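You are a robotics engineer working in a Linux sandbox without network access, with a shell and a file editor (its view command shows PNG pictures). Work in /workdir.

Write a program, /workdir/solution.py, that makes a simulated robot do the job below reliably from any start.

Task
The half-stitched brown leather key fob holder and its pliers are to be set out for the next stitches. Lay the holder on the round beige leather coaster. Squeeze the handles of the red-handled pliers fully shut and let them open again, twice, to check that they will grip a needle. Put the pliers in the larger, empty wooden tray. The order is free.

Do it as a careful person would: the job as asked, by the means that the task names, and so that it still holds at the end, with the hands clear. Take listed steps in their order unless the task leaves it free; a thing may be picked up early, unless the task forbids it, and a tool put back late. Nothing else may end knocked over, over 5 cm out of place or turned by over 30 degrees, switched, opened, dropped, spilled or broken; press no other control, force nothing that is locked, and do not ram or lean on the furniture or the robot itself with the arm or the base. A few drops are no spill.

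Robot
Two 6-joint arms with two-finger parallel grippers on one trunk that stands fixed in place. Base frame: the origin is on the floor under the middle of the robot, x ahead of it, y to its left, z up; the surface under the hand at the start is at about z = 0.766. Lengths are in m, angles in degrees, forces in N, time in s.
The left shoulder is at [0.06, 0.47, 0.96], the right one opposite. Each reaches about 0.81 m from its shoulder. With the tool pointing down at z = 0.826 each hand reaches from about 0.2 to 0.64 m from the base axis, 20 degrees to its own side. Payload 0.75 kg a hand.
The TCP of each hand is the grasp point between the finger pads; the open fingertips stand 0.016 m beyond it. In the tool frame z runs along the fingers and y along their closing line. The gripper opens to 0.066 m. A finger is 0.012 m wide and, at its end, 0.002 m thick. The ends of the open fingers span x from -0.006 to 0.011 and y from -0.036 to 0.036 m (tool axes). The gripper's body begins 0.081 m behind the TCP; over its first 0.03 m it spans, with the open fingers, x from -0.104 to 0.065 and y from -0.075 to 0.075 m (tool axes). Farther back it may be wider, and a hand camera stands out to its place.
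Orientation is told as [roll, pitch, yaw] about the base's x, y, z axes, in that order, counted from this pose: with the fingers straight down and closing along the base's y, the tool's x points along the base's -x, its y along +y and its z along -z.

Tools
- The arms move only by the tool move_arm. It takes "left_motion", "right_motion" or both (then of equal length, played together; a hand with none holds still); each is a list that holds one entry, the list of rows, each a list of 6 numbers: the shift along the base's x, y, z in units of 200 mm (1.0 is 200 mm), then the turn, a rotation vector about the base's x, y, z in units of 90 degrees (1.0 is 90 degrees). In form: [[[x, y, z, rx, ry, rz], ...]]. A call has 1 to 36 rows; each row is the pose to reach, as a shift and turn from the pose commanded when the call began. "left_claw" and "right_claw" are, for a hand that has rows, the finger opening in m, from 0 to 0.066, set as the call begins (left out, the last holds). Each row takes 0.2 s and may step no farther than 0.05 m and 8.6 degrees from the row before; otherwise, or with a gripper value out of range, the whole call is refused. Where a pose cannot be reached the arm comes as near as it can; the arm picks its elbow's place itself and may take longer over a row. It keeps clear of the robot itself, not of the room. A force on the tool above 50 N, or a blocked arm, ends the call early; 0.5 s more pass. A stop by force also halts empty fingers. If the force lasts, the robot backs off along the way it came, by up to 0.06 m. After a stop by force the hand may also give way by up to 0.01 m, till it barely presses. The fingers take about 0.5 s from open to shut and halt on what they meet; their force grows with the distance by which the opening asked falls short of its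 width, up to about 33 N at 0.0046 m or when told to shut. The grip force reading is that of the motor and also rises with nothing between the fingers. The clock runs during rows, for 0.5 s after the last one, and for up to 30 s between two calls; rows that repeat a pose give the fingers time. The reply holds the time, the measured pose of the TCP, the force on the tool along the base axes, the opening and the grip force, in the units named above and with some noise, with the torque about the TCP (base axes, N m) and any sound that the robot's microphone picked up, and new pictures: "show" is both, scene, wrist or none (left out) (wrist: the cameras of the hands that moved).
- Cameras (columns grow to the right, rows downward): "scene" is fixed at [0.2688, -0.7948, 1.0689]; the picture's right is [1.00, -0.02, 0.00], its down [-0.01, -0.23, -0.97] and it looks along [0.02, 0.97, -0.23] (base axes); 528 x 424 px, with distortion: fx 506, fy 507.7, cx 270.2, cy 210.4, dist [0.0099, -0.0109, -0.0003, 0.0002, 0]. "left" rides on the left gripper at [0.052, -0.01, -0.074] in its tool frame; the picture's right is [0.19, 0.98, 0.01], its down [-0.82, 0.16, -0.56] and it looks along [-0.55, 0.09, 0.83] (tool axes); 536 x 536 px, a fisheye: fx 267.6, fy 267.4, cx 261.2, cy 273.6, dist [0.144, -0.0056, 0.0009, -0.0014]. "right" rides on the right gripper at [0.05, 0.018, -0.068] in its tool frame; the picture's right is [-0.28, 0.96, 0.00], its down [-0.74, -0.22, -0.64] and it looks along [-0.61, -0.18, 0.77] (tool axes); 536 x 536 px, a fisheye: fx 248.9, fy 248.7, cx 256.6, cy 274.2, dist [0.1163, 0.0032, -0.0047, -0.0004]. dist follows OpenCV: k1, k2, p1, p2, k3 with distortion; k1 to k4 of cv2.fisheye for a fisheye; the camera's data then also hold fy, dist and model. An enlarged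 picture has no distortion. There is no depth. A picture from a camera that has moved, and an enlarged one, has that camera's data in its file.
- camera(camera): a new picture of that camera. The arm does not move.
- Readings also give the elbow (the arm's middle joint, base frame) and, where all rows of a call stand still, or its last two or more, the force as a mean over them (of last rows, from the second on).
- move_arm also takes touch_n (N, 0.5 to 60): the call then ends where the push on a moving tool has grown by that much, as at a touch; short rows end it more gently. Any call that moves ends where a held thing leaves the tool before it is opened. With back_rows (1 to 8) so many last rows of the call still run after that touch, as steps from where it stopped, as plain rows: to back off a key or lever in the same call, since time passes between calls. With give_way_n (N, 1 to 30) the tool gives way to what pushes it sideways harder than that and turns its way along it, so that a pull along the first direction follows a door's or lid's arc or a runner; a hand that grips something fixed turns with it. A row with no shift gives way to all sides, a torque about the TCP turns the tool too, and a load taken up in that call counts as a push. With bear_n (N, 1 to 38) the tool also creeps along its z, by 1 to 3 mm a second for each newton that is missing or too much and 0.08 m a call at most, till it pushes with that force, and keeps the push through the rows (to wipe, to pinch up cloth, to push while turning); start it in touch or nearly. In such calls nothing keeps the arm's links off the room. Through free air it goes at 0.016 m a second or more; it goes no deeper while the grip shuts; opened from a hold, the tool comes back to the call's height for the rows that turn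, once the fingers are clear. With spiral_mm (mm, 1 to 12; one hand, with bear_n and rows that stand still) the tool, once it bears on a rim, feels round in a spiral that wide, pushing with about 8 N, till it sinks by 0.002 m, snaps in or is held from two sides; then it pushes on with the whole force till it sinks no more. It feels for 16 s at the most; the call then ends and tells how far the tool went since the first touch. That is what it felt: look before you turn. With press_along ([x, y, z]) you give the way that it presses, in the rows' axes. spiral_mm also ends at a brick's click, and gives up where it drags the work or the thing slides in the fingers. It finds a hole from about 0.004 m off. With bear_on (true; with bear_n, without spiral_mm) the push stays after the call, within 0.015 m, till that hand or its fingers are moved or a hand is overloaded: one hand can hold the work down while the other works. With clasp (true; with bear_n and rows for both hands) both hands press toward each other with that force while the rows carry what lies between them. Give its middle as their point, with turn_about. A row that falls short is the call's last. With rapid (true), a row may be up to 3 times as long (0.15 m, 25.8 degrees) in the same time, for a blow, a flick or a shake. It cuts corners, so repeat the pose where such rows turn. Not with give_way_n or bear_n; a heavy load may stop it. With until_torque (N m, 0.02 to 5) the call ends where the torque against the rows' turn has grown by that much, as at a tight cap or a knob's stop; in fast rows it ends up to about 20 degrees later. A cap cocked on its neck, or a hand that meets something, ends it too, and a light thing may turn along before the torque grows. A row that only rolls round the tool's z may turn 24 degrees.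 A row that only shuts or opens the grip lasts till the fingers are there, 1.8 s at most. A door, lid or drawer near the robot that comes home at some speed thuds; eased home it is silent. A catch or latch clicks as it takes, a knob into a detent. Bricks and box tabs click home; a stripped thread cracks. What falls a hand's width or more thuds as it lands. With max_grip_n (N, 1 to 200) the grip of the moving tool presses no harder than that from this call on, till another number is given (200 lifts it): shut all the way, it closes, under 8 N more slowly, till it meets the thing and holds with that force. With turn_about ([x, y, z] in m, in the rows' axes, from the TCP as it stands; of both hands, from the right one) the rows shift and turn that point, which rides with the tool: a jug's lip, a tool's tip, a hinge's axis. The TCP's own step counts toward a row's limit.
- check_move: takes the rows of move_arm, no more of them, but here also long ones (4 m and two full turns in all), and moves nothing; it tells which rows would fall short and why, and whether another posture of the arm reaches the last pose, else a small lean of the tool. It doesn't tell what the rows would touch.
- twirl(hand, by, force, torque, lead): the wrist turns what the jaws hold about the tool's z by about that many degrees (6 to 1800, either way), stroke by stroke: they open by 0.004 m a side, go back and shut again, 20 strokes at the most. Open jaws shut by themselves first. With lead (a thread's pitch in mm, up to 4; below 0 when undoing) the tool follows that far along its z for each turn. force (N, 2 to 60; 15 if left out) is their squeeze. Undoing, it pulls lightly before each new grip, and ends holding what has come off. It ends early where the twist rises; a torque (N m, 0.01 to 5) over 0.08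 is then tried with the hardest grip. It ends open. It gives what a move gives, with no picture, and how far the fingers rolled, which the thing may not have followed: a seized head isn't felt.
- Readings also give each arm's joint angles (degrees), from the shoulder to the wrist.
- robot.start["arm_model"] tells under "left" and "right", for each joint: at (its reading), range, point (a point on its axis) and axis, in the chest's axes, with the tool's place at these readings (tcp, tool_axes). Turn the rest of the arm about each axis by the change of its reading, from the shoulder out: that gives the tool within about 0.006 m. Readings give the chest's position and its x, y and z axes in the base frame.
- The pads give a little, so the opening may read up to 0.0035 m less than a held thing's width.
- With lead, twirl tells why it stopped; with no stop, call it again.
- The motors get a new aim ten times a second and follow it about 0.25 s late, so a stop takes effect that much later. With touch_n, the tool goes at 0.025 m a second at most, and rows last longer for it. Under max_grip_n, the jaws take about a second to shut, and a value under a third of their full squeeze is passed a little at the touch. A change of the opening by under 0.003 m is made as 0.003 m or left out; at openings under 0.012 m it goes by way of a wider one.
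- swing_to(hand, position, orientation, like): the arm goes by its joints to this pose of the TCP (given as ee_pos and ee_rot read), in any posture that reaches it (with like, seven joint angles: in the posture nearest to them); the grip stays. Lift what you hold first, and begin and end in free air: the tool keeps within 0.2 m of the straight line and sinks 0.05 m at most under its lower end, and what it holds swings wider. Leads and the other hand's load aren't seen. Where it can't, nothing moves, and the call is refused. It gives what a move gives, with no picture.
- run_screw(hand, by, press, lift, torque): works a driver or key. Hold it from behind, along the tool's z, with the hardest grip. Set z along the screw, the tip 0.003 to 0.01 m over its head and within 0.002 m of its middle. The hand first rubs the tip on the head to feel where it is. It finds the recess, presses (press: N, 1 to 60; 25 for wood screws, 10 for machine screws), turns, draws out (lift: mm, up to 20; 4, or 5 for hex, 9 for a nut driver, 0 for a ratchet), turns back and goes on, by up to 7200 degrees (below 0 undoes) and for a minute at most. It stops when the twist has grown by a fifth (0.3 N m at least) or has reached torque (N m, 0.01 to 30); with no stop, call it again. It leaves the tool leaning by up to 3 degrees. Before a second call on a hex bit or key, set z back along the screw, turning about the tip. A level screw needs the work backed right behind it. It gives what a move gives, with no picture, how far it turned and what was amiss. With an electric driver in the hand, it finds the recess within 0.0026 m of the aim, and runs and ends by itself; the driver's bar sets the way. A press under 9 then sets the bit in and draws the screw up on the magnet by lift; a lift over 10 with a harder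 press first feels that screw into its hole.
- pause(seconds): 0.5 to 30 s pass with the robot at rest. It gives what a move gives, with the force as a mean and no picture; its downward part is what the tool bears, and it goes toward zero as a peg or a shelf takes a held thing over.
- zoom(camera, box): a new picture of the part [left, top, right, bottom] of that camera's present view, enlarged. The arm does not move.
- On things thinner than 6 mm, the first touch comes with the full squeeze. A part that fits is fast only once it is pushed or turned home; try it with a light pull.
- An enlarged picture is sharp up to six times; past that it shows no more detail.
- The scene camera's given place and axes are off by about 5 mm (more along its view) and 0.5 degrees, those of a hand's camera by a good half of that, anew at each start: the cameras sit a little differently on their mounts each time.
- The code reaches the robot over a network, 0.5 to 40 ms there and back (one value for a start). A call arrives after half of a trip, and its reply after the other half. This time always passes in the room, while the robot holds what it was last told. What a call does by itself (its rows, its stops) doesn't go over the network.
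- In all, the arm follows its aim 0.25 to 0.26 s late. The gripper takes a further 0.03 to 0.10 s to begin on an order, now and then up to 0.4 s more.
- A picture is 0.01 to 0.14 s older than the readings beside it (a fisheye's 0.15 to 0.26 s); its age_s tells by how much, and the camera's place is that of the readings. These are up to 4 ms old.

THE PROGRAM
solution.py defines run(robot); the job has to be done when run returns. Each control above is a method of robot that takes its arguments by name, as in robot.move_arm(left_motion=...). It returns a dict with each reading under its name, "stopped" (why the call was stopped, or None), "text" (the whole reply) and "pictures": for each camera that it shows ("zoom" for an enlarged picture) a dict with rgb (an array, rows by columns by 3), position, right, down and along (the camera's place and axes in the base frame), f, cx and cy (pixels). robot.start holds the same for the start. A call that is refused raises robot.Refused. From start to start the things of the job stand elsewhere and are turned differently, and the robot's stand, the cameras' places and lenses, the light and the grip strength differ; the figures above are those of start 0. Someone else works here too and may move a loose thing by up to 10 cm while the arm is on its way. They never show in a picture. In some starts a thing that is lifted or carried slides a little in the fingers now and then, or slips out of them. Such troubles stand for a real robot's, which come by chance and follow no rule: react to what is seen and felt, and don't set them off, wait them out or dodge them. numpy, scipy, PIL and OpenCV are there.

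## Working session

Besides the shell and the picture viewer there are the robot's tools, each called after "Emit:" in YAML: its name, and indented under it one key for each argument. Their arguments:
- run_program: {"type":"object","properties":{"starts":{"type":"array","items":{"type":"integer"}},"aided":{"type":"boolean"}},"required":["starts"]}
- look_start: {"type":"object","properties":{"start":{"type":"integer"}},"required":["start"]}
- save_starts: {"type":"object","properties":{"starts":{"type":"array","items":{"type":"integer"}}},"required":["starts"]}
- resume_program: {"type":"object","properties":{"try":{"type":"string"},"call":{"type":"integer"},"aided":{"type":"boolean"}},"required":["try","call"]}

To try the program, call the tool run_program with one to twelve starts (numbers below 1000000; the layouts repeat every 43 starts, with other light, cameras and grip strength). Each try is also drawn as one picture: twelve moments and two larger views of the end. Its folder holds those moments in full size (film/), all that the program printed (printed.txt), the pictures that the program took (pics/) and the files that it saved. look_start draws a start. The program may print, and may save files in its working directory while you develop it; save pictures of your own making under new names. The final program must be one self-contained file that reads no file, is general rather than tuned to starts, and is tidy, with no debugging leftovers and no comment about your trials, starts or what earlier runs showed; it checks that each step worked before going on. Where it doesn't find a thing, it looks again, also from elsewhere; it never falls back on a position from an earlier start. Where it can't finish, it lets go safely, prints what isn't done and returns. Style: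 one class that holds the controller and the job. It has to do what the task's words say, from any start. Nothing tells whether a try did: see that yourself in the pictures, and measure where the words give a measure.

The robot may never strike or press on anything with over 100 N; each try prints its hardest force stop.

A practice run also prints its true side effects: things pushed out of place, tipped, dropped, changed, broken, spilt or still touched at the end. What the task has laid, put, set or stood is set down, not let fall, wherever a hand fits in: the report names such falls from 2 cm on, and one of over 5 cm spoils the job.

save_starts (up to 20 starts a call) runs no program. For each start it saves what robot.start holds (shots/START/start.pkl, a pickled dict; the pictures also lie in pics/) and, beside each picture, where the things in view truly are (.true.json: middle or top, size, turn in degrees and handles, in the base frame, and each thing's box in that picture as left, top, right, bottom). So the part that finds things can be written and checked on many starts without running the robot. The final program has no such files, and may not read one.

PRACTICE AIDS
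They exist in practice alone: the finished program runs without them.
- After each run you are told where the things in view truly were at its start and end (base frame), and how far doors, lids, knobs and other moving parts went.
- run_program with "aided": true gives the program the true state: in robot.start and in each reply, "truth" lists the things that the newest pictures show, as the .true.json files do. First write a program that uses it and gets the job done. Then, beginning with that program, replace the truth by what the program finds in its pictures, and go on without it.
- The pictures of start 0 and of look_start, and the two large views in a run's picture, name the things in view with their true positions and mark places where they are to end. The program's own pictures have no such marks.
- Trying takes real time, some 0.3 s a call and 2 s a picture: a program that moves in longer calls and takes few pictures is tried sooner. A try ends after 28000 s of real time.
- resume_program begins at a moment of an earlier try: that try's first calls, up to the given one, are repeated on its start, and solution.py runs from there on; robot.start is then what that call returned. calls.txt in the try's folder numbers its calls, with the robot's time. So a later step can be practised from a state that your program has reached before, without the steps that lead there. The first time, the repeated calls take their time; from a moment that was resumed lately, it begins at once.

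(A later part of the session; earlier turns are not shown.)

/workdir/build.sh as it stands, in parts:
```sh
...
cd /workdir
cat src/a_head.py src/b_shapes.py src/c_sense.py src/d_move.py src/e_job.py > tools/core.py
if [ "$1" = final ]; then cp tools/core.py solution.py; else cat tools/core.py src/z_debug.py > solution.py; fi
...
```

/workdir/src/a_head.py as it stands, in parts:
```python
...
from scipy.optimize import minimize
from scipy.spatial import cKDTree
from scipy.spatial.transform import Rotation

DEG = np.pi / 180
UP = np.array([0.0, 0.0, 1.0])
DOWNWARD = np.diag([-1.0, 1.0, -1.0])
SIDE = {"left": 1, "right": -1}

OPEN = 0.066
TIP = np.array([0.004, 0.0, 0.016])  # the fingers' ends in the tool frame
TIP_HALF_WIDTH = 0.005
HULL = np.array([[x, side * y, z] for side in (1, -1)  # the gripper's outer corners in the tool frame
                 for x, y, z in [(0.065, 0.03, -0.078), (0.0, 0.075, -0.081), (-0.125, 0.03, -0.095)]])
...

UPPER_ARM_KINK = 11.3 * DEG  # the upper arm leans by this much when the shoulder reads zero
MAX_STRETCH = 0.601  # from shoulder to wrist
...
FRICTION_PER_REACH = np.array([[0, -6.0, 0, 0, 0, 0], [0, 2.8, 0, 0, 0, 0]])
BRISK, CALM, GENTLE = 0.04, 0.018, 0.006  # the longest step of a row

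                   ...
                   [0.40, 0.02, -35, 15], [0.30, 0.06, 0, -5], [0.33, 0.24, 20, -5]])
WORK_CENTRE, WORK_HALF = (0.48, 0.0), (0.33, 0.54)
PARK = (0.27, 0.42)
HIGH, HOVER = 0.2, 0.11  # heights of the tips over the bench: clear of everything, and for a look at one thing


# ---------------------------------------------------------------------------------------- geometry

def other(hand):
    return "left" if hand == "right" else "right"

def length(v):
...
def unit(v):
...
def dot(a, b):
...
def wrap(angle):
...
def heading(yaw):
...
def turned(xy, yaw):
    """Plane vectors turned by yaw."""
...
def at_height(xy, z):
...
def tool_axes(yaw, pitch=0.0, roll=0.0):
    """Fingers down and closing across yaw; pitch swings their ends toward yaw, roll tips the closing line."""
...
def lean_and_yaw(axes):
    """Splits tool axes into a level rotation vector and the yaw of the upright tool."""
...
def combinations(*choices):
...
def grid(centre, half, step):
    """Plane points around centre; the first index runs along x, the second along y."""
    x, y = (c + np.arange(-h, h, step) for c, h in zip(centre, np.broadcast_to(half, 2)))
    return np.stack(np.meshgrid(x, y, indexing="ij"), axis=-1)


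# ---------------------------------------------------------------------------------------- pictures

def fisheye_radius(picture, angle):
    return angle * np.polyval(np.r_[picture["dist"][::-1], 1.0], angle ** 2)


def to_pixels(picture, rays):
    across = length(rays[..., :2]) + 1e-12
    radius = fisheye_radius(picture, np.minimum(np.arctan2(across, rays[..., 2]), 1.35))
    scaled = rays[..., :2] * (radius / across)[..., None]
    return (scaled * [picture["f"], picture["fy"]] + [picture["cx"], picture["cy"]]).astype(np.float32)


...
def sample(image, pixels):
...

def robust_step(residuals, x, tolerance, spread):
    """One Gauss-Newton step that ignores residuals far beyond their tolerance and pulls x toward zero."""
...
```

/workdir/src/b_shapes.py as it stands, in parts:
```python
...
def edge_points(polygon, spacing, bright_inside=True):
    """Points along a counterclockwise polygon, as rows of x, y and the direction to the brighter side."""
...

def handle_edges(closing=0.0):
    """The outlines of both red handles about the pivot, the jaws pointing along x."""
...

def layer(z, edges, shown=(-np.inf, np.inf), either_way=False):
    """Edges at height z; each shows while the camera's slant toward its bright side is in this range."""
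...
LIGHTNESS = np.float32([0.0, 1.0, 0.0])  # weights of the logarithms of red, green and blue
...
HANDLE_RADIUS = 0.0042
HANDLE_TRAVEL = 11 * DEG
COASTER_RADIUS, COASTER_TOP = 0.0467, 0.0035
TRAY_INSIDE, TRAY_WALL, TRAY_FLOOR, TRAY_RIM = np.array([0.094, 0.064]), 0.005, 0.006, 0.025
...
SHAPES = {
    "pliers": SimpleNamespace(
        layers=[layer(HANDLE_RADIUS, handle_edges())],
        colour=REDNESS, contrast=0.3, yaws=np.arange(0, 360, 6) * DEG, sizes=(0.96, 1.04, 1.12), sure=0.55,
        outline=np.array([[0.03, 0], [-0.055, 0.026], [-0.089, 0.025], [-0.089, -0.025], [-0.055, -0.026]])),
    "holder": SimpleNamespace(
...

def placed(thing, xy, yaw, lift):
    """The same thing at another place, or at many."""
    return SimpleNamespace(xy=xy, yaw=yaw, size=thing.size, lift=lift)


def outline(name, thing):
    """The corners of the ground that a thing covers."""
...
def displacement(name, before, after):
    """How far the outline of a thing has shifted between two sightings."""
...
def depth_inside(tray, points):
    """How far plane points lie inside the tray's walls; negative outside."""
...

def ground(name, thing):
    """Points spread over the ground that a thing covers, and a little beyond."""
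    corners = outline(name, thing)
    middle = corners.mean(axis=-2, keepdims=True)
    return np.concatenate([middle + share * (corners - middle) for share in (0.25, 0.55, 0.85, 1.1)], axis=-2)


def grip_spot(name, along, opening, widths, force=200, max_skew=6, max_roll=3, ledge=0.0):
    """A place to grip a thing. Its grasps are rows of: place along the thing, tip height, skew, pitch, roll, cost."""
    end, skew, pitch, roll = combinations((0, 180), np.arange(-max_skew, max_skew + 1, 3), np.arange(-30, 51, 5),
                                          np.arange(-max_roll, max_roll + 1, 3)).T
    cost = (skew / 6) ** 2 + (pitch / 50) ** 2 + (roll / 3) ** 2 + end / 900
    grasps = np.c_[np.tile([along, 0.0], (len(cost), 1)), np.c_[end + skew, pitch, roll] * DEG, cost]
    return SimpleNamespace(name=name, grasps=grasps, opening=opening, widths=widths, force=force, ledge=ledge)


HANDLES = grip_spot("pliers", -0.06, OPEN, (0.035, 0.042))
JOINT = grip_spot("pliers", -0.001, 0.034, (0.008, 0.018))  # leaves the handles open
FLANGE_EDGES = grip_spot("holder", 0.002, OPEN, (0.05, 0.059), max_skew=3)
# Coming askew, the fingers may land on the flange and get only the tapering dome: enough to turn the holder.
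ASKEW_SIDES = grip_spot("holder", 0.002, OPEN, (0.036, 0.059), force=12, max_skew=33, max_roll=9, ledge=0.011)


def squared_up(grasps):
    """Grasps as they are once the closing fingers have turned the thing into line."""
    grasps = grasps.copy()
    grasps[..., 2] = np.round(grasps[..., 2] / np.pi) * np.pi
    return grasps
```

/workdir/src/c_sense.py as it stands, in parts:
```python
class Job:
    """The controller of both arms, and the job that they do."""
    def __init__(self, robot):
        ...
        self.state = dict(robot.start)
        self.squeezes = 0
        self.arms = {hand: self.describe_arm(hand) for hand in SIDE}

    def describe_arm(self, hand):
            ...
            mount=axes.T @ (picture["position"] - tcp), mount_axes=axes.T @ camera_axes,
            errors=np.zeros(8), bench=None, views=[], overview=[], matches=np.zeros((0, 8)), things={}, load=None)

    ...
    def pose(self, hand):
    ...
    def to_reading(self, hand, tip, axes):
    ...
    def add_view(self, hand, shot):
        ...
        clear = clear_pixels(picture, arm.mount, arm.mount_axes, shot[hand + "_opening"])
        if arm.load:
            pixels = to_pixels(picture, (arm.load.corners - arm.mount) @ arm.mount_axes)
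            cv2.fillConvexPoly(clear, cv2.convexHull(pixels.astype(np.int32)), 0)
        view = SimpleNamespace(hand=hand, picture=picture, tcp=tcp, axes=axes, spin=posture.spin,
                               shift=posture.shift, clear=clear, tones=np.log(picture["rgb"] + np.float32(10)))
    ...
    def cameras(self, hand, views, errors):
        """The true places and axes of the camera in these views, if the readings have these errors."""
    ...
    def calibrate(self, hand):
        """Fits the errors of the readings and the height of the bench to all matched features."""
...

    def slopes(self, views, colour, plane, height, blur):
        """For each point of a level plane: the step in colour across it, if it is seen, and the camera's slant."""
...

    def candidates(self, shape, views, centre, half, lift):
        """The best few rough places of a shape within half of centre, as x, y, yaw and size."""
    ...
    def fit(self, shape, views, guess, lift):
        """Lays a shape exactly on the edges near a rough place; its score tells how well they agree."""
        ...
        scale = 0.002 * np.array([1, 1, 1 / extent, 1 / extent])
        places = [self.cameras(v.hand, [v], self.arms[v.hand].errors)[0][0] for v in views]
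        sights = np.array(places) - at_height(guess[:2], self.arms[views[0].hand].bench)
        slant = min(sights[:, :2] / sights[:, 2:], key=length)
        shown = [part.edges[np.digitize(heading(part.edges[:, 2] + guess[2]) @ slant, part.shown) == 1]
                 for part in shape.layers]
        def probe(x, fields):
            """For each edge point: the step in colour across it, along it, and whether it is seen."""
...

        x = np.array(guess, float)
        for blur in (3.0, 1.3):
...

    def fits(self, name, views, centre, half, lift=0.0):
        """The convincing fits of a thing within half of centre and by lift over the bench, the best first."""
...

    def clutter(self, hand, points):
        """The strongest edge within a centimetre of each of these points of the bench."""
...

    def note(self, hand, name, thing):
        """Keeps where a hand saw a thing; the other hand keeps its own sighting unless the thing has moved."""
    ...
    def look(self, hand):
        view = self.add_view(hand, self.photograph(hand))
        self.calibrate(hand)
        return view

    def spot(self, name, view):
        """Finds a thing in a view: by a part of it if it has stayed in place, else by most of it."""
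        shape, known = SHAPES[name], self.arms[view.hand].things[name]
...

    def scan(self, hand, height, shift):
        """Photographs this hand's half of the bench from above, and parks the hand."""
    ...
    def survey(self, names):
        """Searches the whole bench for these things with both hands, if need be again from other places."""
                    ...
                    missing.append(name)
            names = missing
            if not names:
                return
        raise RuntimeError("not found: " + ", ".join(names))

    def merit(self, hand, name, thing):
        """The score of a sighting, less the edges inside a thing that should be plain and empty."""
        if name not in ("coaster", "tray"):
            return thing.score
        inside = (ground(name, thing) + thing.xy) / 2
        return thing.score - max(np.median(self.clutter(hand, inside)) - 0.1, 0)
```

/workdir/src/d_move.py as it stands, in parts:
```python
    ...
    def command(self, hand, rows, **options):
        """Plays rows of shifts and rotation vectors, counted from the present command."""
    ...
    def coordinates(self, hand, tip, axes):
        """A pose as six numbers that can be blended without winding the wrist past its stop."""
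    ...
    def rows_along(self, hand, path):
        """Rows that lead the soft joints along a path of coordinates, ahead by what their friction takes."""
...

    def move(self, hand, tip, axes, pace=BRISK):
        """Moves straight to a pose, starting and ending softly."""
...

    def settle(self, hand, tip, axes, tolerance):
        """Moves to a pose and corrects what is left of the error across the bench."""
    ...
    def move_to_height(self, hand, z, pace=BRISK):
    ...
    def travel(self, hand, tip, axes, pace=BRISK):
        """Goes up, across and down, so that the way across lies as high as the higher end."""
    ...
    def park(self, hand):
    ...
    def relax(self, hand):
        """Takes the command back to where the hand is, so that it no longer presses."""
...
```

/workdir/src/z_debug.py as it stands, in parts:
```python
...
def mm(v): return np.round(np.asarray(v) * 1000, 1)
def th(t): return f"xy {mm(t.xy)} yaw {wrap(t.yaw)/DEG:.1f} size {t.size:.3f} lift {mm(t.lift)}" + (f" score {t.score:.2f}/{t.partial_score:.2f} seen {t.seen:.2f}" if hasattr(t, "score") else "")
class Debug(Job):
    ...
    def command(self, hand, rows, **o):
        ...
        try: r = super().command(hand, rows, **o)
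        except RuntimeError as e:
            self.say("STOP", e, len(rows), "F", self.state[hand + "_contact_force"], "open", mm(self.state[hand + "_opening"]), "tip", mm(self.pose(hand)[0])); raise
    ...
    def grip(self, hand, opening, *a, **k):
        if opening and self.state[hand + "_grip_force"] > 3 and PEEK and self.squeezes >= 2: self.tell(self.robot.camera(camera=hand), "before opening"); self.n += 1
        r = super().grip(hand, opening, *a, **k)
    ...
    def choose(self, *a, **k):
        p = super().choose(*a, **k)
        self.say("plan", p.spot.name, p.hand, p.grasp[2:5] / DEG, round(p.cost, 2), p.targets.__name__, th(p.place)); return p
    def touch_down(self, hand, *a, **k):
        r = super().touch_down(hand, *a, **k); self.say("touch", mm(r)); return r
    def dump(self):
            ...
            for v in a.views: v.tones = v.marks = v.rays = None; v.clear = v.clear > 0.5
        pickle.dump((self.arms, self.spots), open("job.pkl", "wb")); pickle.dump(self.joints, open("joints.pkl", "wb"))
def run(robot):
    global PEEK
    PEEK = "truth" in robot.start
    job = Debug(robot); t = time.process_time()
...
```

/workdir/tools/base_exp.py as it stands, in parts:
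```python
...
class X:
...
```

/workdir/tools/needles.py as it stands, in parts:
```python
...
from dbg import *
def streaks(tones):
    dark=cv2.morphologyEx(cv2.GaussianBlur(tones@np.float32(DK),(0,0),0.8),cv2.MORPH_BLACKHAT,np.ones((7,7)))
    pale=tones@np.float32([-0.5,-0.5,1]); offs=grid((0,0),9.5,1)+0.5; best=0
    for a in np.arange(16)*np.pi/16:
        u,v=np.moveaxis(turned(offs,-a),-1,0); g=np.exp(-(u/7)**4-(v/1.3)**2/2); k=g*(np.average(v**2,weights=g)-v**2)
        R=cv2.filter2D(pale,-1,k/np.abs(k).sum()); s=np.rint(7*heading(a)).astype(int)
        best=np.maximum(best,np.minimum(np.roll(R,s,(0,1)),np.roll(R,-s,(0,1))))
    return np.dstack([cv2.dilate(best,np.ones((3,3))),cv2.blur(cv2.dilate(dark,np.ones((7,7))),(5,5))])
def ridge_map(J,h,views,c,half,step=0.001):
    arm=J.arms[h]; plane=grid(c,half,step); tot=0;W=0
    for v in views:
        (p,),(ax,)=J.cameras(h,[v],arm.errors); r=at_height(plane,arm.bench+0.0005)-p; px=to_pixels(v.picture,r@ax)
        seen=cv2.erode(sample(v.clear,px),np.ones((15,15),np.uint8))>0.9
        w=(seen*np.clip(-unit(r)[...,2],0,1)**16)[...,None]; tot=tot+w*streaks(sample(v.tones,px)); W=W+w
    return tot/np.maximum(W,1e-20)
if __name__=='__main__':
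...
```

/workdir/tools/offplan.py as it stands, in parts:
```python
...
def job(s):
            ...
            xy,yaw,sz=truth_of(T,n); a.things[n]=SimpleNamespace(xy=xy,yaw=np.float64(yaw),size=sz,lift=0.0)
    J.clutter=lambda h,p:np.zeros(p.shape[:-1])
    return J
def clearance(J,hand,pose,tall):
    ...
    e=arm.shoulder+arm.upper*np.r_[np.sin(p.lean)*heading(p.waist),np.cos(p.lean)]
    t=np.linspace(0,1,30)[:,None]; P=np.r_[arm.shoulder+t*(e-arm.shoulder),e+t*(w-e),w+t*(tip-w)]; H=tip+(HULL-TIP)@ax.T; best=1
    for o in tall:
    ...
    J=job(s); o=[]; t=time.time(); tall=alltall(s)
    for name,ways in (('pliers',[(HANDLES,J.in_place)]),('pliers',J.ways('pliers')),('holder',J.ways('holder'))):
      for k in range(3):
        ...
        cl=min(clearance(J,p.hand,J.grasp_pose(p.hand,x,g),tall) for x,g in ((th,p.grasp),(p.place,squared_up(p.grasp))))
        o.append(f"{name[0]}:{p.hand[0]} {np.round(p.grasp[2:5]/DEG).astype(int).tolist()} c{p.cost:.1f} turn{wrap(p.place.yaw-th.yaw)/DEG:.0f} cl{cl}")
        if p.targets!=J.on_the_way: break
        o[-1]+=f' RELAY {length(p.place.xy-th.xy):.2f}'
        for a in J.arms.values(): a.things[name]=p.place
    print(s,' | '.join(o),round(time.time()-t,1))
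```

View /workdir/view/a.png

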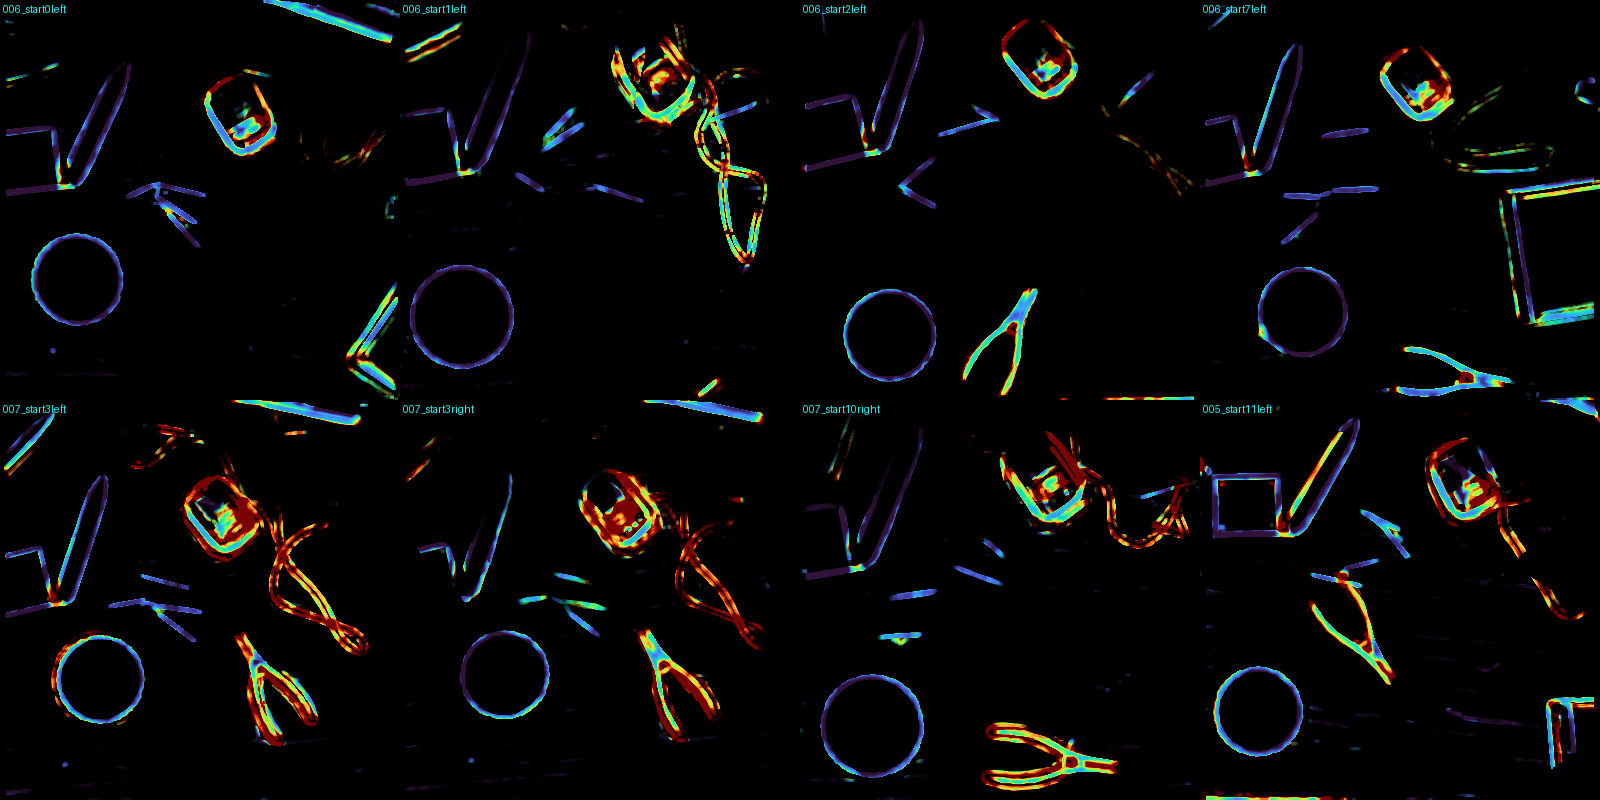

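```bash
cd /workdir && cp -r src src_v1 && python3 - <<'EOF'
import re
def sub(path, old, new):
    s=open(path).read(); assert s.count(old)==1,(path,old,s.count(old)); open(path,'w').write(s.replace(old,new))
def between(path, a, b, new):
    s=open(path).read(); i=s.index(a); j=s.index(b,i) if b else len(s); open(path,'w').write(s[:i]+new+s[j:])
A='src/a_head.py'
between(A,'HULL = np.array','UPPER_ARM_KINK','''# The gripper's outer corners in tool axes, counted from the tip: those of the shut fingers, and of the body.
FINGERS = np.array([[x * (TIP_HALF_WIDTH + 0.25 * min(h, 0.055)), y * (0.003 + 0.4 * h), -h]
                    for h in np.arange(6) * 0.015 for x in (1, -1) for y in (1, -1)])
BODY = np.array([[x, side * y, z] for side in (1, -1)
                 for x, y, z in [(0.065, 0.03, -0.078), (0.0, 0.075, -0.081), (-0.125, 0.03, -0.095)]]) - TIP
PLATE_FRONT, PLATE_TOP = 0.176, 0.84  # the plate that the arms stand on, with the margin that they keep

''')
between(A,'HIGH, HOVER =','\n\n\n# ------','''# Heights of the tips over the bench: clear of everything, for a look at one thing, before a grasp, and with a load.
HIGH, LOOKOUT, HOVER, CARRY = 0.2, 0.15, 0.11, 0.019''')
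sub(A,'WORK_CENTRE, WORK_HALF = (0.48, 0.0), (0.33, 0.54)','WORK_CENTRE, WORK_HALF = np.array([0.48, 0.0]), np.array([0.33, 0.54])')
sub(A,'''    return np.stack(np.meshgrid(x, y, indexing="ij"), axis=-1)
''','''    return np.stack(np.meshgrid(x, y, indexing="ij"), axis=-1)


def look_up(chart, points, outside):
    """The values that a chart of the whole work area has at plane points."""
    cells = (points - WORK_CENTRE + WORK_HALF) / (2 * WORK_HALF) * chart.shape
    return map_coordinates(chart, np.moveaxis(cells, -1, 0), order=0, cval=outside)


def curve(start, goal, bow, share):
    """Coordinates at shares of the way from start to goal; bow holds the way's swerve to the left and its S-bend."""
    swerve = np.asarray(bow) @ np.sin(np.outer([np.pi, 2 * np.pi], share))
    left = np.r_[turned(unit((goal - start)[:2]), np.pi / 2), np.zeros(4)]
    return start + share[:, None] * (goal - start) + swerve[..., None] * left
''')
sub(A,'''def robust_step(''','''def streaks(tones):
    """For each pixel of the bench at 1 mm: how much of a thin grey line runs through it, and of a thin dark one."""
    greyness, lightness = tones @ np.float32([-0.5, -0.5, 1]), tones @ np.float32([0, 0.5, 0.5])
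    grey = np.zeros_like(greyness)
    for angle in np.arange(16) * np.pi / 16:
        along, across = np.moveaxis(turned(grid((0.5, 0.5), 9.5, 1), -angle), -1, 0)
        window = np.exp(-(along / 7) ** 4 - (across / 1.3) ** 2 / 2)
        kernel = window * (np.average(across ** 2, weights=window) - across ** 2)
        line, shift = cv2.filter2D(greyness, -1, kernel / np.abs(kernel).sum()), np.rint(7 * heading(angle)).astype(int)
        grey = np.maximum(grey, np.minimum(np.roll(line, shift, (0, 1)), np.roll(line, -shift, (0, 1))))
    dark = cv2.morphologyEx(cv2.GaussianBlur(lightness, (0, 0), 0.8), cv2.MORPH_BLACKHAT, np.ones((7, 7)))
    return np.dstack([cv2.dilate(grey, np.ones((3, 3))), cv2.blur(cv2.dilate(dark, np.ones((7, 7))), (5, 5))])


def robust_step(''')

B='src/b_shapes.py'
between(B,'def handle_edges','def layer','''def handle_spine(x):
    """Points on the middle line of the left handle, and its direction there; the jaws point along x from the pivot."""
    cubic = np.polyfit([-0.084, -0.0753, -0.0635, -0.0496, -0.0345, -0.0195],
                       [0.0201, 0.0215, 0.0219, 0.0203, 0.0162, 0.0101], 3)
    return np.c_[x, np.polyval(cubic, x)], np.arctan(np.polyval(np.polyder(cubic), x))


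def handle_edges():
    """The outlines of both red handles."""
    spine, slope = handle_spine(np.linspace(-0.084, -0.023, 12))
    cap = np.linspace(-np.pi / 2, np.pi / 2, 8)
    polygon = np.r_[spine + HANDLE_RADIUS * heading(slope - np.pi / 2),
                    spine[-1] + HANDLE_RADIUS * heading(slope[-1] + cap),
                    (spine + HANDLE_RADIUS * heading(slope + np.pi / 2))[::-1],
                    spine[0] - HANDLE_RADIUS * heading(slope[0] + cap)]
    edges = edge_points(polygon, 0.004)
    return np.r_[edges, edges * [1, -1, -1]]


''')
sub(B,'HANDLE_TRAVEL = 11 * DEG\n','')
sub(B,'''def placed(thing, xy, yaw, lift):
    """The same thing at another place, or at many."""''','''def placed(thing, xy, yaw, lift=0.0):
    """The same thing at another place, or at many; lift is its height over the bench."""''')
sub(B,'''}


def placed''','''}
BASES = {"pliers": "tray", "holder": "coaster"}


def placed''')
between(B,'def ground(',None,'''def ground(name, thing):
    """Points spread over the ground that a thing covers, and a little beyond."""
    corners = outline(name, thing)
    middle = corners.mean(axis=-2, keepdims=True)
    rim = np.concatenate([corners, (corners + np.roll(corners, 1, axis=-2)) / 2], axis=-2)
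    return np.concatenate([middle + share * (rim - middle) for share in (0.3, 0.7, 1.1)], axis=-2)


def gripper_corners(tip, axes, opening):
    """The outer corners of the fingers, from their ends upward, and those of the gripper's body."""
    spread = np.asarray(opening)[..., None, None] / 2 * np.sign(FINGERS) * [0, 1, 0]
    return [tip[..., None, :] + corners @ np.swapaxes(axes, -1, -2) for corners in (FINGERS + spread, BODY)]


def hold(name, spots, opening, widths, force=200, max_skew=6, max_roll=3, ledge=0.0):
    """A way to grip a thing at spots of x, y, direction and cost, with all the grasps that it allows."""
    index, end, skew, pitch, roll = combinations(np.arange(len(spots)), (0, 180), np.arange(-max_skew, max_skew + 1, 3),
                                                 np.arange(-30, 51, 5), np.arange(-max_roll, max_roll + 1, 3)).T
    x, y, yaw, cost = np.array(spots)[index].T
    cost = cost + (skew / 6) ** 2 + (pitch / 50) ** 2 + (roll / 3) ** 2 + end / 900
    grasps = np.rec.fromarrays([x, y, 0 * x, yaw + end * DEG, skew * DEG, pitch * DEG, roll * DEG, 0 * x + opening, cost],
                               names="x, y, height, yaw, skew, pitch, roll, opening, cost")
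    return SimpleNamespace(name=name, grasps=grasps, plain=grasps[(skew == 0) & (roll == 0) & (cost < 0.9)],
                           widths=widths, force=force, ledge=ledge)


def handle_spots():
    """Spots on either handle; the nearer to the pliers' middle of weight, the better."""
    left = np.c_[np.c_[handle_spine(np.array([-0.04, -0.055, -0.07]))], [0.0, 1.0, 3.0]]
    return np.r_[left, left * [1, -1, -1, 1]]


BOTH_HANDLES = hold("pliers", [(-0.06, 0, 0, 0)], OPEN, (0.035, 0.042))
ONE_HANDLE = hold("pliers", handle_spots(), 0.026, (0.004, 0.012), max_roll=6)  # leaves the pliers open
FLANGE_EDGES = hold("holder", [(0.002, 0, 0, 0)], OPEN, (0.05, 0.059), max_skew=3)
# Coming askew, the fingers may land on the flange and get only the tapering dome: enough to turn the holder.
ASKEW_SIDES = hold("holder", [(0.002, 0, 0, 0)], OPEN, (0.036, 0.059), force=12, max_skew=33, max_roll=9, ledge=0.011)


def squared_up(grasps):
    """Grasps as they are once the closing fingers have turned the thing into line."""
    grasps = grasps.copy()
    grasps.skew = 0.0
    return grasps

''')

C='src/c_sense.py'
sub(C,'''        self.squeezes = 0
''','''        self.room = None  # a chart of the distance to the nearest loose thing that has no part in the job
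        self.squeezes = 0
        self.set_down_by = {}
''')
sub(C,'''            errors=np.zeros(8), bench=None, views=[], overview=[], matches=np.zeros((0, 8)), things={}, load=None)''',
'''            errors=np.zeros(8), bench=None, views=[], matches=np.zeros((0, 8)),
            overview=[], edges=None, things={}, load=None)''')
between(C,'        if arm.load:\n            pixels','        view = SimpleNamespace(hand','')
between(C,'    def slopes(','    def candidates','''    def project(self, view, points, height):
        """The sight lines of a view to plane points at a height over the bench, and their pixels."""
        arm = self.arms[view.hand]
        (place,), (axes,) = self.cameras(view.hand, [view], arm.errors)
        rays = at_height(points, arm.bench + height) - place
        return rays, to_pixels(view.picture, rays @ axes)

    def blend(self, views, plane, height, blur, measure):
        """Measures something on a level plane in each view, and blends the results, the steepest views foremost."""
        total, weights = 0.0, 0.0
        for view in views:
            rays, pixels = self.project(view, plane, height)
            seen = cv2.GaussianBlur(sample(view.clear, pixels), (0, 0), blur) > 0.9
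            weight = seen * np.clip(-unit(rays)[..., 2], 0, 1) ** 16
            total, weights = total + weight[..., None] * measure(sample(view.tones, pixels), rays), weights + weight
        return np.float32(total / np.maximum(weights, 1e-30)[..., None]), weights > 1e-15

    def slopes(self, views, colour, plane, height, blur):
        """For each point of a level plane: the step in colour across it, if it is seen, and the camera's slant."""
        def measure(tones, rays):
            image = cv2.GaussianBlur(tones @ colour, (0, 0), blur)
            return np.dstack([*np.gradient(image * 2.5 * blur), rays[..., :2] / rays[..., 2:]])

        values, seen = self.blend(views, plane, height, blur, measure)
        return values[..., :2], seen, values[..., 2:]

''')
between(C,'        places = [self.cameras(v.hand','        shown = [','''        sights = np.array([self.project(view, guess[:2], 0.0)[0] for view in views])
        slant = min(sights[:, :2] / sights[:, 2:], key=length)
''')
between(C,'        x = np.array(guess, float)','    def fits(','''        def misfit(change):
            across = probe(x + change * scale, fields)[0]
            return 2e-4 * dot(change, change) - np.tanh(across / (4 * shape.contrast)).mean()

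        x = np.array(guess, float)
        for blur in (3.0, 1.3):
            fields = [self.slopes(views, shape.colour, plane, lift + part.z * x[3], blur) for part in shape.layers]
            x = x + scale * minimize(misfit, np.zeros(4), method="Nelder-Mead",
                                     options={"initial_simplex": np.eye(5, 4) - 0.2, "xatol": 0.02, "fatol": 1e-4}).x
            if blur == 3.0:
                across, along, seen = probe(x, fields)
        agreement = (across / np.sqrt(across ** 2 + along ** 2 + shape.contrast ** 2)) ** 3
        support = np.mean(agreement * seen) * (shape.sizes[0] - 0.1 < x[3] < shape.sizes[-1] + 0.15)
        return SimpleNamespace(xy=x[:2], yaw=x[2], size=x[3], lift=lift,
                               seen=seen.mean(), support=support, score=support / max(seen.mean(), 0.7))

''')
between(C,'    def clutter(','    def note(','')
between(C,'    def spot(','    def scan(','''    def hide(self, view, name, thing):
        """Blanks a thing out of a view, so that it does not count against what lies beneath it."""
        _, pixels = self.project(view, outline(name, thing), thing.lift + np.array([[0.0], [0.014]]))
        cv2.fillConvexPoly(view.clear, cv2.convexHull(pixels.reshape(-1, 2).astype(np.int32)), 0)

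    def refit(self, name, view):
        """Fits a thing near where it is known to be, and tells how far from there it came out."""
        known = self.arms[view.hand].things[name]
        thing = self.fit(SHAPES[name], [view], np.r_[known.xy, known.yaw, known.size], known.lift)
        return thing, displacement(name, known, thing)

    def spot(self, name, view):
        """Finds a thing in a view: by a part of it if it has stayed in place, else by most of it."""
        things = self.arms[view.hand].things
        if name == "coaster":
            self.hide(view, "holder", things["holder"])
        thing, shift = self.refit(name, view)
        if thing.support / max(thing.seen, 0.3) < SHAPES[name].sure + 0.08 or shift > 0.01:
            found = self.fits(name, [view], things[name].xy, 0.14, things[name].lift)
            if not found:
                return False
            thing = found[0]
        nearer = 1 - things[name].size / thing.size
        if name == "pliers" and abs(nearer) > 0.03:  # they look larger when they lean on something
            shift = -nearer * self.project(view, thing.xy, thing.lift)[0]
            thing = placed(things[name], thing.xy + shift[:2], thing.yaw, max(thing.lift + shift[2], 0.0))
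        self.note(view.hand, name, thing)
        return True

    def inspect(self, hand, *names):
        """Looks for things from above the first one, from up to three sides, and failing that all over the bench."""
        arm = self.arms[hand]
        self.park(other(hand))
        for turn in (0, 50 * DEG, -50 * DEG):
            middle = at_height(outline(names[0], arm.things[names[0]]).mean(axis=0), arm.bench + LOOKOUT)
            yaw = self.posture(hand, middle, DOWNWARD).waist + turn
            self.travel(hand, middle - at_height(0.04 * heading(yaw), 0.0), tool_axes(yaw))
            view = self.look(hand)
            names = [name for name in names if not self.spot(name, view)]
            if not names:
                return
        self.survey(names)

''')
sub(C,'''        self.calibrate(hand)
        self.park(hand)
''','''        self.calibrate(hand)
        self.park(hand)
        slope, seen, _ = self.slopes(arm.overview, LIGHTNESS, grid(WORK_CENTRE, WORK_HALF, 0.002), 0.002, 1.1)
        arm.edges = cv2.dilate(np.where(seen, length(slope), 1).astype(np.float32), np.ones((11, 11)))
''')
between(C,'            names = missing',None,'''            names = missing
            if not names:
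                self.chart_room()
                return
        raise LookupError("not found: " + ", ".join(names))

    def merit(self, hand, name, thing):
        """The score of a sighting, less the edges inside a thing that should be plain and empty."""
        if name not in BASES.values():
            return thing.score
        inside = (ground(name, thing) + thing.xy) / 2
        return thing.score - max(np.median(look_up(self.arms[hand].edges, inside, 1.0)) - 0.1, 0)

    def chart_room(self):
        """Charts the needles and other loose things by the grey lines that they make on the wood; threads are dark."""
        plane = grid(WORK_CENTRE, WORK_HALF, 0.001)
        bare = np.ones(plane.shape[:2], bool)
        for arm in self.arms.values():
            values, seen = self.blend(arm.overview, plane, 0.0005, 6.0, lambda tones, _: streaks(tones))
            (grey, dark), (usual_grey, usual_dark) = np.moveaxis(values, -1, 0), np.percentile(values[seen], 40, axis=0)
            marks = np.uint8((grey > 2.5 * usual_grey + 0.005) & (dark - usual_dark < 5.5 * grey))
            for name, thing in arm.things.items():
                corners = np.int32((outline(name, thing) - plane[0, 0])[:, ::-1] * 1000)
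                cv2.polylines(cv2.fillConvexPoly(marks, corners, 0), [corners], True, 0, 20)
            _, labels, stats, _ = cv2.connectedComponentsWithStats(marks)
            bare &= (labels == 0) | (stats[labels, cv2.CC_STAT_AREA] < 40)
        self.room = 0.001 * cv2.distanceTransform(np.uint8(bare), cv2.DIST_L2, 5)
''')

D='src/d_move.py'
between(D,'    def move(','    def settle','''    def move(self, hand, tip, axes, pace=BRISK, bow=(0.0, 0.0)):
        """Moves to a pose, starting and ending softly."""
        start, goal = self.coordinates(hand, *self.pose(hand)), self.coordinates(hand, tip, axes)
        steps = np.diff(curve(start, goal, bow, np.linspace(0, 1, 21)), axis=0)
        count = 1.57 * max(length(steps[:, :3]).sum(), length(steps[:, 3:]).sum() / 3.2) / pace
        legs = 1 + int(count / 28)
        share = (1 - np.cos(np.linspace(0, np.pi, 3 + int(count / legs)))) / 2
        for leg in range(legs):
            self.command(hand, self.rows_along(hand, curve(start, goal, bow, (leg + np.r_[share, 1]) / legs)))

''')
EOF
cat > src/e_job.py <<'EOF'

    # ------------------------------------------------------------------------------------ planning

    def floor(self, hand, xy):
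        """How high over the bench fingertips come to stand around plane points."""
        tray, coaster = (self.arms[hand].things[name] for name in ("tray", "coaster"))
        return (TRAY_FLOOR * tray.size * (depth_inside(tray, xy) > 0)
                + COASTER_TOP * coaster.size * (length(xy - coaster.xy) < COASTER_RADIUS + 0.01))

    def grasp_pose(self, hand, thing, grasp, above=0.0):
        """The hand's poses for grasps on a thing, or that far above them."""
        yaw = thing.yaw + grasp.yaw + grasp.skew
        xy = thing.xy + thing.size * turned(np.stack([grasp.x, grasp.y], axis=-1), thing.yaw)
        z = self.floor(hand, xy) + grasp.height + TIP_HALF_WIDTH * np.abs(np.sin(grasp.pitch)) + above
        # The finger nearer to the robot rides a little higher, lest it catch on the bench's edge.
        roll = grasp.roll + 1.2 * DEG * np.sin(yaw)
        return at_height(xy, self.arms[hand].bench + z), tool_axes(yaw, grasp.pitch, roll)

    def clearance(self, hand, tip, axes, opening):
        """The room that the gripper has to spare at poses: to the tray's walls, the bench and the robot's plate."""
        arm, tray = self.arms[hand], self.arms[hand].things["tray"]
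        rim = arm.bench + TRAY_RIM * tray.size + 0.012
        fingers, body = gripper_corners(tip, axes, opening)
        depth, above_rim = depth_inside(tray, fingers[..., :12, :2]), fingers[..., :12, 2] > rim
        walls = np.maximum(np.min(depth + above_rim, axis=-1), np.min(above_rim - depth - TRAY_WALL, axis=-1))
        beneath = np.where(depth_inside(tray, body[..., :2]) > -0.035, rim, arm.bench + 0.018)
        rooms = [walls - 0.004, np.min(body[..., 2] - beneath, axis=-1)]
        tcp, read_axes = self.to_reading(hand, tip, axes)
        for corners in [fingers, body] + gripper_corners(tcp + read_axes @ TIP, read_axes, opening):
            rooms.append(np.maximum(corners[..., 0] - PLATE_FRONT, corners[..., 2] - PLATE_TOP).min(axis=-1))
        return np.min(rooms, axis=0)

    def hazard(self, points, margin):
        """From 1 where one of the plane points meets a loose thing, toward 0 where all keep off by many margins."""
        return np.exp(-look_up(self.room, points, 0.0).min(axis=-1) / margin)

    def strain(self, hand, thing, grasp):
        """How awkward grasps are; infinite if out of reach or without room for the gripper."""
        arm = self.arms[hand]
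        tip, axes = self.grasp_pose(hand, thing, grasp)
        posture = self.posture(hand, *self.to_reading(hand, tip, axes))
        raised = self.posture(hand, *self.to_reading(hand, tip + 0.025 * UP, axes))
        stretch = np.maximum(posture.stretch, raised.stretch)
        twist = np.abs(wrap(lean_and_yaw(axes)[1] - posture.waist))
        clearance = self.clearance(hand, tip, axes, grasp.opening)
        possible = ((stretch < MAX_STRETCH) & (posture.lean < arm.max_lean - 1.5 * DEG) & (posture.radius > 0.13)
                    & (np.abs(posture.bend - 67 * DEG) < 52 * DEG) & (twist < 145 * DEG) & (clearance > 0))
        cost = (np.exp((stretch - MAX_STRETCH) / 0.008) + np.exp((posture.lean - arm.max_lean) / (3 * DEG))
                + (twist / (150 * DEG)) ** 4 + np.exp(-clearance / 0.004)
                + 4 * self.hazard(gripper_corners(tip, axes, grasp.opening)[0][..., :4, :2], 0.008))
        return np.where(possible, cost, np.inf)

    def plan(self, grip, targets, hand):
        """The cheapest of a hand's grasps and the target that suits it; the cost is infinite if there is none."""
        grasps = grip.grasps.copy()
        grasps.cost += self.strain(hand, self.arms[hand].things[grip.name], grasps)
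        grasps = grasps[np.argsort(grasps.cost)[:120]]
        places, cost = (targets if np.isfinite(grasps.cost[0]) else self.in_place)(hand, grip.name)
        cost = cost + grasps.cost[:, None] + self.strain(hand, places, squared_up(grasps)[:, None])
        i, k = np.unravel_index(cost.argmin(), cost.shape)
        return SimpleNamespace(cost=cost[i, k], hand=hand, grip=grip, grasp=grasps[i], targets=targets,
                               place=placed(places, places.xy[k], places.yaw[k]))

    def choose(self, ways, hand=None):
        """The plan for the first way that works, by this hand if it can."""
        for grip, targets in ways:
            for hands in ([hand], [other(hand)]) if hand else (SIDE,):
                plan = min((self.plan(grip, targets, each) for each in hands), key=lambda plan: plan.cost)
                if np.isfinite(plan.cost):
                    return plan
        raise LookupError(f"no hand reaches the {ways[0][0].name}")

    def ways(self, name):
        """How to grip a thing and where to bring it: straight to its base, or else by way of the bench."""
        if name == "pliers":
            return [(ONE_HANDLE, self.in_tray), (ONE_HANDLE, self.on_the_way)]
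        return [(FLANGE_EDGES, self.on_coaster), (FLANGE_EDGES, self.on_the_way), (ASKEW_SIDES, self.on_the_way)]

    def in_place(self, hand, name):
        """Like the other targets, gives places for a thing and their costs: here just the one it has."""
        thing = self.arms[hand].things[name]
        return placed(thing, thing.xy[None], np.r_[thing.yaw]), np.zeros(1)

    def in_tray(self, hand, name):
        """Places well inside the tray, best where a hand has room to squeeze the handles."""
        thing, tray = (self.arms[hand].things[key] for key in (name, "tray"))
        x, y, yaw = combinations(np.arange(-2, 3) * 0.012, (-0.015, 0, 0.015), np.arange(0, 360, 10) * DEG).T
        xy = tray.xy + turned(np.c_[x, y] + 0.03 * thing.size * heading(yaw), tray.yaw)
        room = depth_inside(tray, outline(name, placed(thing, xy, tray.yaw + yaw))).min(axis=-1)
        roomy = room > 0.01
        places = placed(thing, xy[roomy], tray.yaw + yaw[roomy])
        squeeze = np.min([self.strain(each, places, BOTH_HANDLES.plain[:, None]) for each in SIDE], axis=(0, 1))
        return places, (0.02 / room[roomy]) ** 2 + np.minimum(3 * squeeze, 20)

    def on_coaster(self, hand, name):
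        thing, coaster = (self.arms[hand].things[key] for key in (name, "coaster"))
        turn = np.arange(-170, 181, 10) * DEG
        return placed(thing, np.tile(coaster.xy, (len(turn), 1)), thing.yaw + turn), (turn / np.pi) ** 2

    def on_the_way(self, hand, name):
        """Places on the bare bench from which one of the hands can bring a thing to its base."""
        thing, tray, coaster = (self.arms[hand].things[key] for key in (name, "tray", "coaster"))
        x, y, turn = combinations(*[np.arange(-11, 12) * 0.02] * 2, np.arange(-160, 181, 20) * DEG).T
        xy, yaw = thing.xy + np.c_[x, y], thing.yaw + turn
        points = ground(name, placed(thing, xy, yaw))
        cost = (10 * self.hazard(points, 0.012) + (turn / np.pi) ** 2
                + 6 * length(points.mean(axis=1) - ground(name, thing).mean(axis=0)))
        barred = (depth_inside(tray, points) > -0.025) | (points[..., 0] < min(tray.xy[0], coaster.xy[0]) - 0.035)
        for key in {"coaster", "holder", "pliers"} - {name}:
            barred |= length(points - outline(key, self.arms[hand].things[key]).mean(axis=0)) < 0.065
        cost[barred.any(axis=1)] = np.inf
        best = np.argsort(cost)[:500]
        places, onward = placed(thing, xy[best], yaw[best]), []
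        grip, goal = self.ways(name)[0]
        grasps = grip.plain[:, None]
        for taker in SIDE:
            goals, goal_cost = goal(taker, name)
            delivery = np.min(goal_cost + self.strain(taker, goals, grasps), axis=1, keepdims=True)
            onward.append(grasps.cost + delivery + 3 * self.strain(taker, places, grasps))
        return places, cost[best] + np.min(onward, axis=(0, 1))

    def load_at(self, hand, tip, yaw):
        """Where the thing that a hand holds is, with the tip at such places and the tool turned by yaw."""
        arm = self.arms[hand]
        grasp, origin = arm.load.grasp, arm.load.origin
        xy = tip[..., :2] - origin.size * turned([grasp.x, grasp.y], yaw - grasp.yaw)
        return placed(origin, xy, yaw - grasp.yaw, tip[..., 2] - arm.bench)

    def route(self, hand, place):
        """The bow of a way over bare bench, where a slip does no harm, and whether it crosses the tray's wall."""
        load, tray = self.arms[hand].load, self.arms[hand].things["tray"]
        start = self.coordinates(hand, *self.pose(hand))
        goal = self.coordinates(hand, *self.grasp_pose(hand, place, load.grasp))
        bows = combinations(np.arange(-10, 11) * 0.015, np.arange(-4, 5) * 0.015)
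        paths = curve(start, goal, bows, np.linspace(0, 1, 31))
        passed = self.load_at(hand, paths[..., :3], paths[..., 5])
        points = ground(load.name, passed)
        depth, nearest = depth_inside(tray, points), points[..., 0].mean(axis=-1)
        strain = np.minimum(self.strain(hand, passed, load.grasp), 10)
        over_wall = (depth.max(axis=-1) > -0.015) & (depth.min(axis=-1) < 0) | (strain == 10) & (depth.max(axis=-1) > -0.1)
        toward_edge = np.maximum(nearest[:, [0, -1]].min() - nearest, 0) / 0.04
        risk = 0.05 + self.hazard(points, 0.012) + over_wall + toward_edge ** 2 + (strain / 10) ** 2
        best = np.argmin(dot(risk[:, 1:], length(np.diff(paths[..., :2], axis=1))))
        return bows[best], over_wall[best].any()

    # ------------------------------------------------------------------------------------ handling

    def approach(self, name, ways, hand):
        """Brings open fingers to just above a thing, looking at each height; starts over if it has moved."""
        level, in_doubt = 0, True
        for _ in range(16):
            if level < 2:
                plan = self.choose(ways, hand)
            hand, thing = plan.hand, self.arms[plan.hand].things[name]
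            tip, axes = self.grasp_pose(hand, thing, plan.grasp, (HOVER, 0.06, 0.035, 0.0)[level])
            offset = self.coordinates(hand, tip, axes) - self.coordinates(hand, *self.pose(hand))
            if length(offset[:2]) + 0.04 * length(offset[3:]) > (np.inf, 0.07, 0.03, 0.012)[level]:
                level = 0
                continue
            if level == 3:
                return plan
            if level == 0:
                self.park(other(hand))
                self.travel(hand, tip, axes)
            else:
                self.move(hand, tip, axes, CALM)
            level += 1
            if not self.spot(name, self.look(hand)) and in_doubt:
                self.inspect(hand, name)
                level, in_doubt = 0, displacement(name, thing, self.arms[hand].things[name]) > 0.005
        raise RuntimeError(f"the hand does not come to rest over the {name}")

    def touch_down(self, hand, thing, grasp):
        """Goes down a little beyond a grasp's pose, and tells how far above that pose the hand was halted."""
        self.settle(hand, *self.grasp_pose(hand, thing, grasp, 0.013), 0.002)
        self.move(hand, *self.grasp_pose(hand, thing, grasp, -0.005), GENTLE)
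        self.relax(hand)
        return self.pose(hand)[0][2] - self.grasp_pose(hand, thing, grasp)[0][2]

    def straddle(self, name, ways, hand):
        """Sets the fingertips down on both sides of the part to be gripped."""
        plan = self.approach(name, ways, hand)
        if plan.grasp.opening < OPEN:
            self.grip(plan.hand, plan.grasp.opening)
        height = self.touch_down(plan.hand, self.arms[plan.hand].things[name], plan.grasp)
        if height > plan.grip.ledge + 0.005:
            raise RuntimeError(f"the fingers were halted {height * 1000:.0f} mm too high at the {name}")
        plan.grasp.height = np.clip(height, 0, plan.grip.ledge)
        return plan

    def clasp(self, plan):
        """Shuts the fingers, and checks by their opening that they have the right part between them."""
        grip, size = plan.grip, self.arms[plan.hand].things[plan.grip.name].size
        width = self.grip(plan.hand, 0.0, grip.force)
        if not grip.widths[0] < width / size < grip.widths[1]:
            self.grip(plan.hand, plan.grasp.opening)
            raise RuntimeError(f"the fingers shut to {width * 1000:.0f} mm at the {grip.name}")

    def rise(self, hand):
        """Draws the fingers up and clear of what they held, and opens them fully."""
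        bench = self.arms[hand].bench
        if bench is not None and self.pose(hand)[0][2] < bench + 0.04:
            self.move_to_height(hand, bench + 0.05, 0.012)
        if bench is not None and self.pose(hand)[0][2] < bench + HOVER - 0.02:
            self.move_to_height(hand, bench + HOVER)
        if self.state[hand + "_opening"] < OPEN - 0.004:
            self.grip(hand, OPEN)

    def carried(self, hand):
        """Where the thing that a hand holds is now."""
        tip, axes = self.pose(hand)
        return self.load_at(hand, tip, lean_and_yaw(axes)[1])

    def carry_to(self, hand, place):
        """Carries the load to above a place, no higher than it must."""
        arm = self.arms[hand]
        bow, over_wall = self.route(hand, place)
        tip, axes = self.grasp_pose(hand, place, arm.load.grasp, CARRY)
        tip[2] += over_wall * TRAY_RIM * arm.things["tray"].size - self.floor(hand, tip[:2])
        for _ in range(2):
            if self.pose(hand)[0][2] < tip[2] - 0.005:
                self.move_to_height(hand, tip[2], 0.012)
        self.move(hand, tip, axes, STEADY, bow)
        if self.state[hand + "_opening"] < EMPTY:
            raise RuntimeError(f"the {arm.load.name} slipped out")

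    def check_tray(self, hand):
        """Makes sure, by the little that shows around the load, that the tray has not been moved."""
        view = self.look(hand)
        self.hide(view, self.arms[hand].load.name, self.carried(hand))
        tray, shift = self.refit("tray", view)
        if tray.seen > 0.12 and (tray.support < 0.4 * tray.seen or shift > 0.015):
            raise RuntimeError("the tray is no longer where it was")

    def release(self, hand):
        """Opens the fingers and draws them up, noting that the load lies below them."""
        load, thing = self.arms[hand].load, self.carried(hand)
        self.note(hand, load.name, placed(thing, thing.xy, thing.yaw, self.floor(hand, self.pose(hand)[0][:2])))
        self.arms[hand].load = None
        self.grip(hand, load.grasp.opening)
        self.rise(hand)

    def transfer(self, name):
        """Takes a thing and sets it down on its base, or on the way there."""
        hand = self.choose(self.ways(name)).hand
        self.inspect(hand, BASES[name])
        plan = self.straddle(name, self.ways(name), hand)
        hand, arm = plan.hand, self.arms[plan.hand]
        self.set_down_by.pop(name, None)
        self.clasp(plan)
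        arm.load = SimpleNamespace(name=name, grasp=squared_up(plan.grasp), origin=arm.things[name])
        self.carry_to(hand, plan.place)
        if plan.targets == self.in_tray:
            self.check_tray(hand)
        if self.touch_down(hand, plan.place, arm.load.grasp) > 0.012:
            raise RuntimeError(f"the {name} met something on the way down")
        self.release(hand)
        if plan.targets != self.on_the_way:
            self.set_down_by[name] = hand

    def let_go(self):
        """After a trouble: puts back what is still held, and lifts both hands clear."""
        for hand, arm in self.arms.items():
            with suppress(RuntimeError, self.robot.Refused):
                if arm.load and self.grip(hand, 0.0) > EMPTY:
                    self.carry_to(hand, arm.load.origin)
                    self.touch_down(hand, arm.load.origin, arm.load.grasp)
            with suppress(RuntimeError, self.robot.Refused):
                if arm.load:
                    self.release(hand)
                self.rise(hand)

    # ------------------------------------------------------------------------------------- the job

    def find_things(self):
        self.survey(list(SHAPES))
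        return True

    def deliver(self, name):
        """Tells whether a thing lies on its base, set down there by hand; if not, brings it a step nearer."""
        hand = self.set_down_by.get(name)
        if hand:
            self.inspect(hand, name, BASES[name])
            thing, base = (self.arms[hand].things[key] for key in (name, BASES[name]))
            if name == "pliers" and depth_inside(base, outline(name, thing)).min() > -0.003:
                return True
            if name == "holder" and length(thing.xy - base.xy) < 0.014:
                return True
        self.transfer(name)
        return False

    def test_pliers(self):
        """Squeezes the handles shut and lets them open, till that has been done twice."""
        if self.squeezes == 2:
            return True
        if not any(np.isfinite(self.plan(BOTH_HANDLES, self.in_place, hand).cost) for hand in SIDE):
            self.transfer("pliers")
            return False
        plan = self.straddle("pliers", [(BOTH_HANDLES, self.in_place)], None)
        while self.squeezes < 2:
            self.clasp(plan)
            self.squeezes += 1
            self.grip(plan.hand, OPEN)
            if not self.spot("pliers", self.look(plan.hand)):
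                raise RuntimeError("the handles are not seen open between the fingers")
        self.rise(plan.hand)
        return True

    def withdraw(self):
        for hand in SIDE:
            self.park(hand)
        return True

    def attempt(self, step):
        """Repeats a step till it tells that it is done, or till a thing is lost or out of reach."""
        for _ in range(12):
            try:
                if step():
                    return True
            except (RuntimeError, LookupError, self.robot.Refused) as trouble:
                print("Trouble:", trouble)
                self.let_go()
                if isinstance(trouble, LookupError):
                    break
        return False

    def run(self):
        steps = {"put the pliers in the tray": lambda: self.deliver("pliers"),
                 "squeeze the pliers shut twice": self.test_pliers,
                 "lay the holder on the coaster": lambda: self.deliver("holder")}
        undone = list(steps)
        if self.attempt(self.find_things):
            for _ in range(2):  # the second round sees whether it all still holds
                undone = [task for task, step in steps.items() if not self.attempt(step)]
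        self.attempt(self.withdraw)
        for task in undone:
            print("Not done:", task)


def run(robot):
    Job(robot).run()
EOF
python3 - <<'EOF'
def sub(path, old, new):
    s=open(path).read(); assert s.count(old)==1,(path,old,s.count(old)); open(path,'w').write(s.replace(old,new))
A='/workdir/src/a_head.py'
sub(A,'BRISK, CALM, GENTLE = 0.04, 0.018, 0.006','BRISK, STEADY, CALM, GENTLE = 0.04, 0.026, 0.018, 0.006')
sub(A,'OPEN = 0.066\n','OPEN, EMPTY = 0.066, 0.003  # finger openings: the widest, and one that shows there is nothing between them\n')
sub(A,'from scipy.spatial import cKDTree\n','')
Z='/workdir/src/z_debug.py'
sub(Z,'{t.score:.2f}/{t.partial_score:.2f}','{t.score:.2f}/{t.support/max(t.seen,0.01):.2f}')
sub(Z,'p.spot.name, p.hand, p.grasp[2:5] / DEG,','p.grip.name, p.hand, np.r_[mm([p.grasp.x, p.grasp.y]), np.r_[p.grasp.yaw, p.grasp.skew, p.grasp.pitch, p.grasp.roll] / DEG].round(),')
sub(Z,"and PEEK and self.squeezes >= 2:","and PEEK and 0:")
sub(Z,'''    def touch_down(self, hand, *a''','''    def route(self, hand, place):
        r = super().route(hand, place); self.say("route", mm(r[0]), r[1]); return r
    def check_tray(self, hand):
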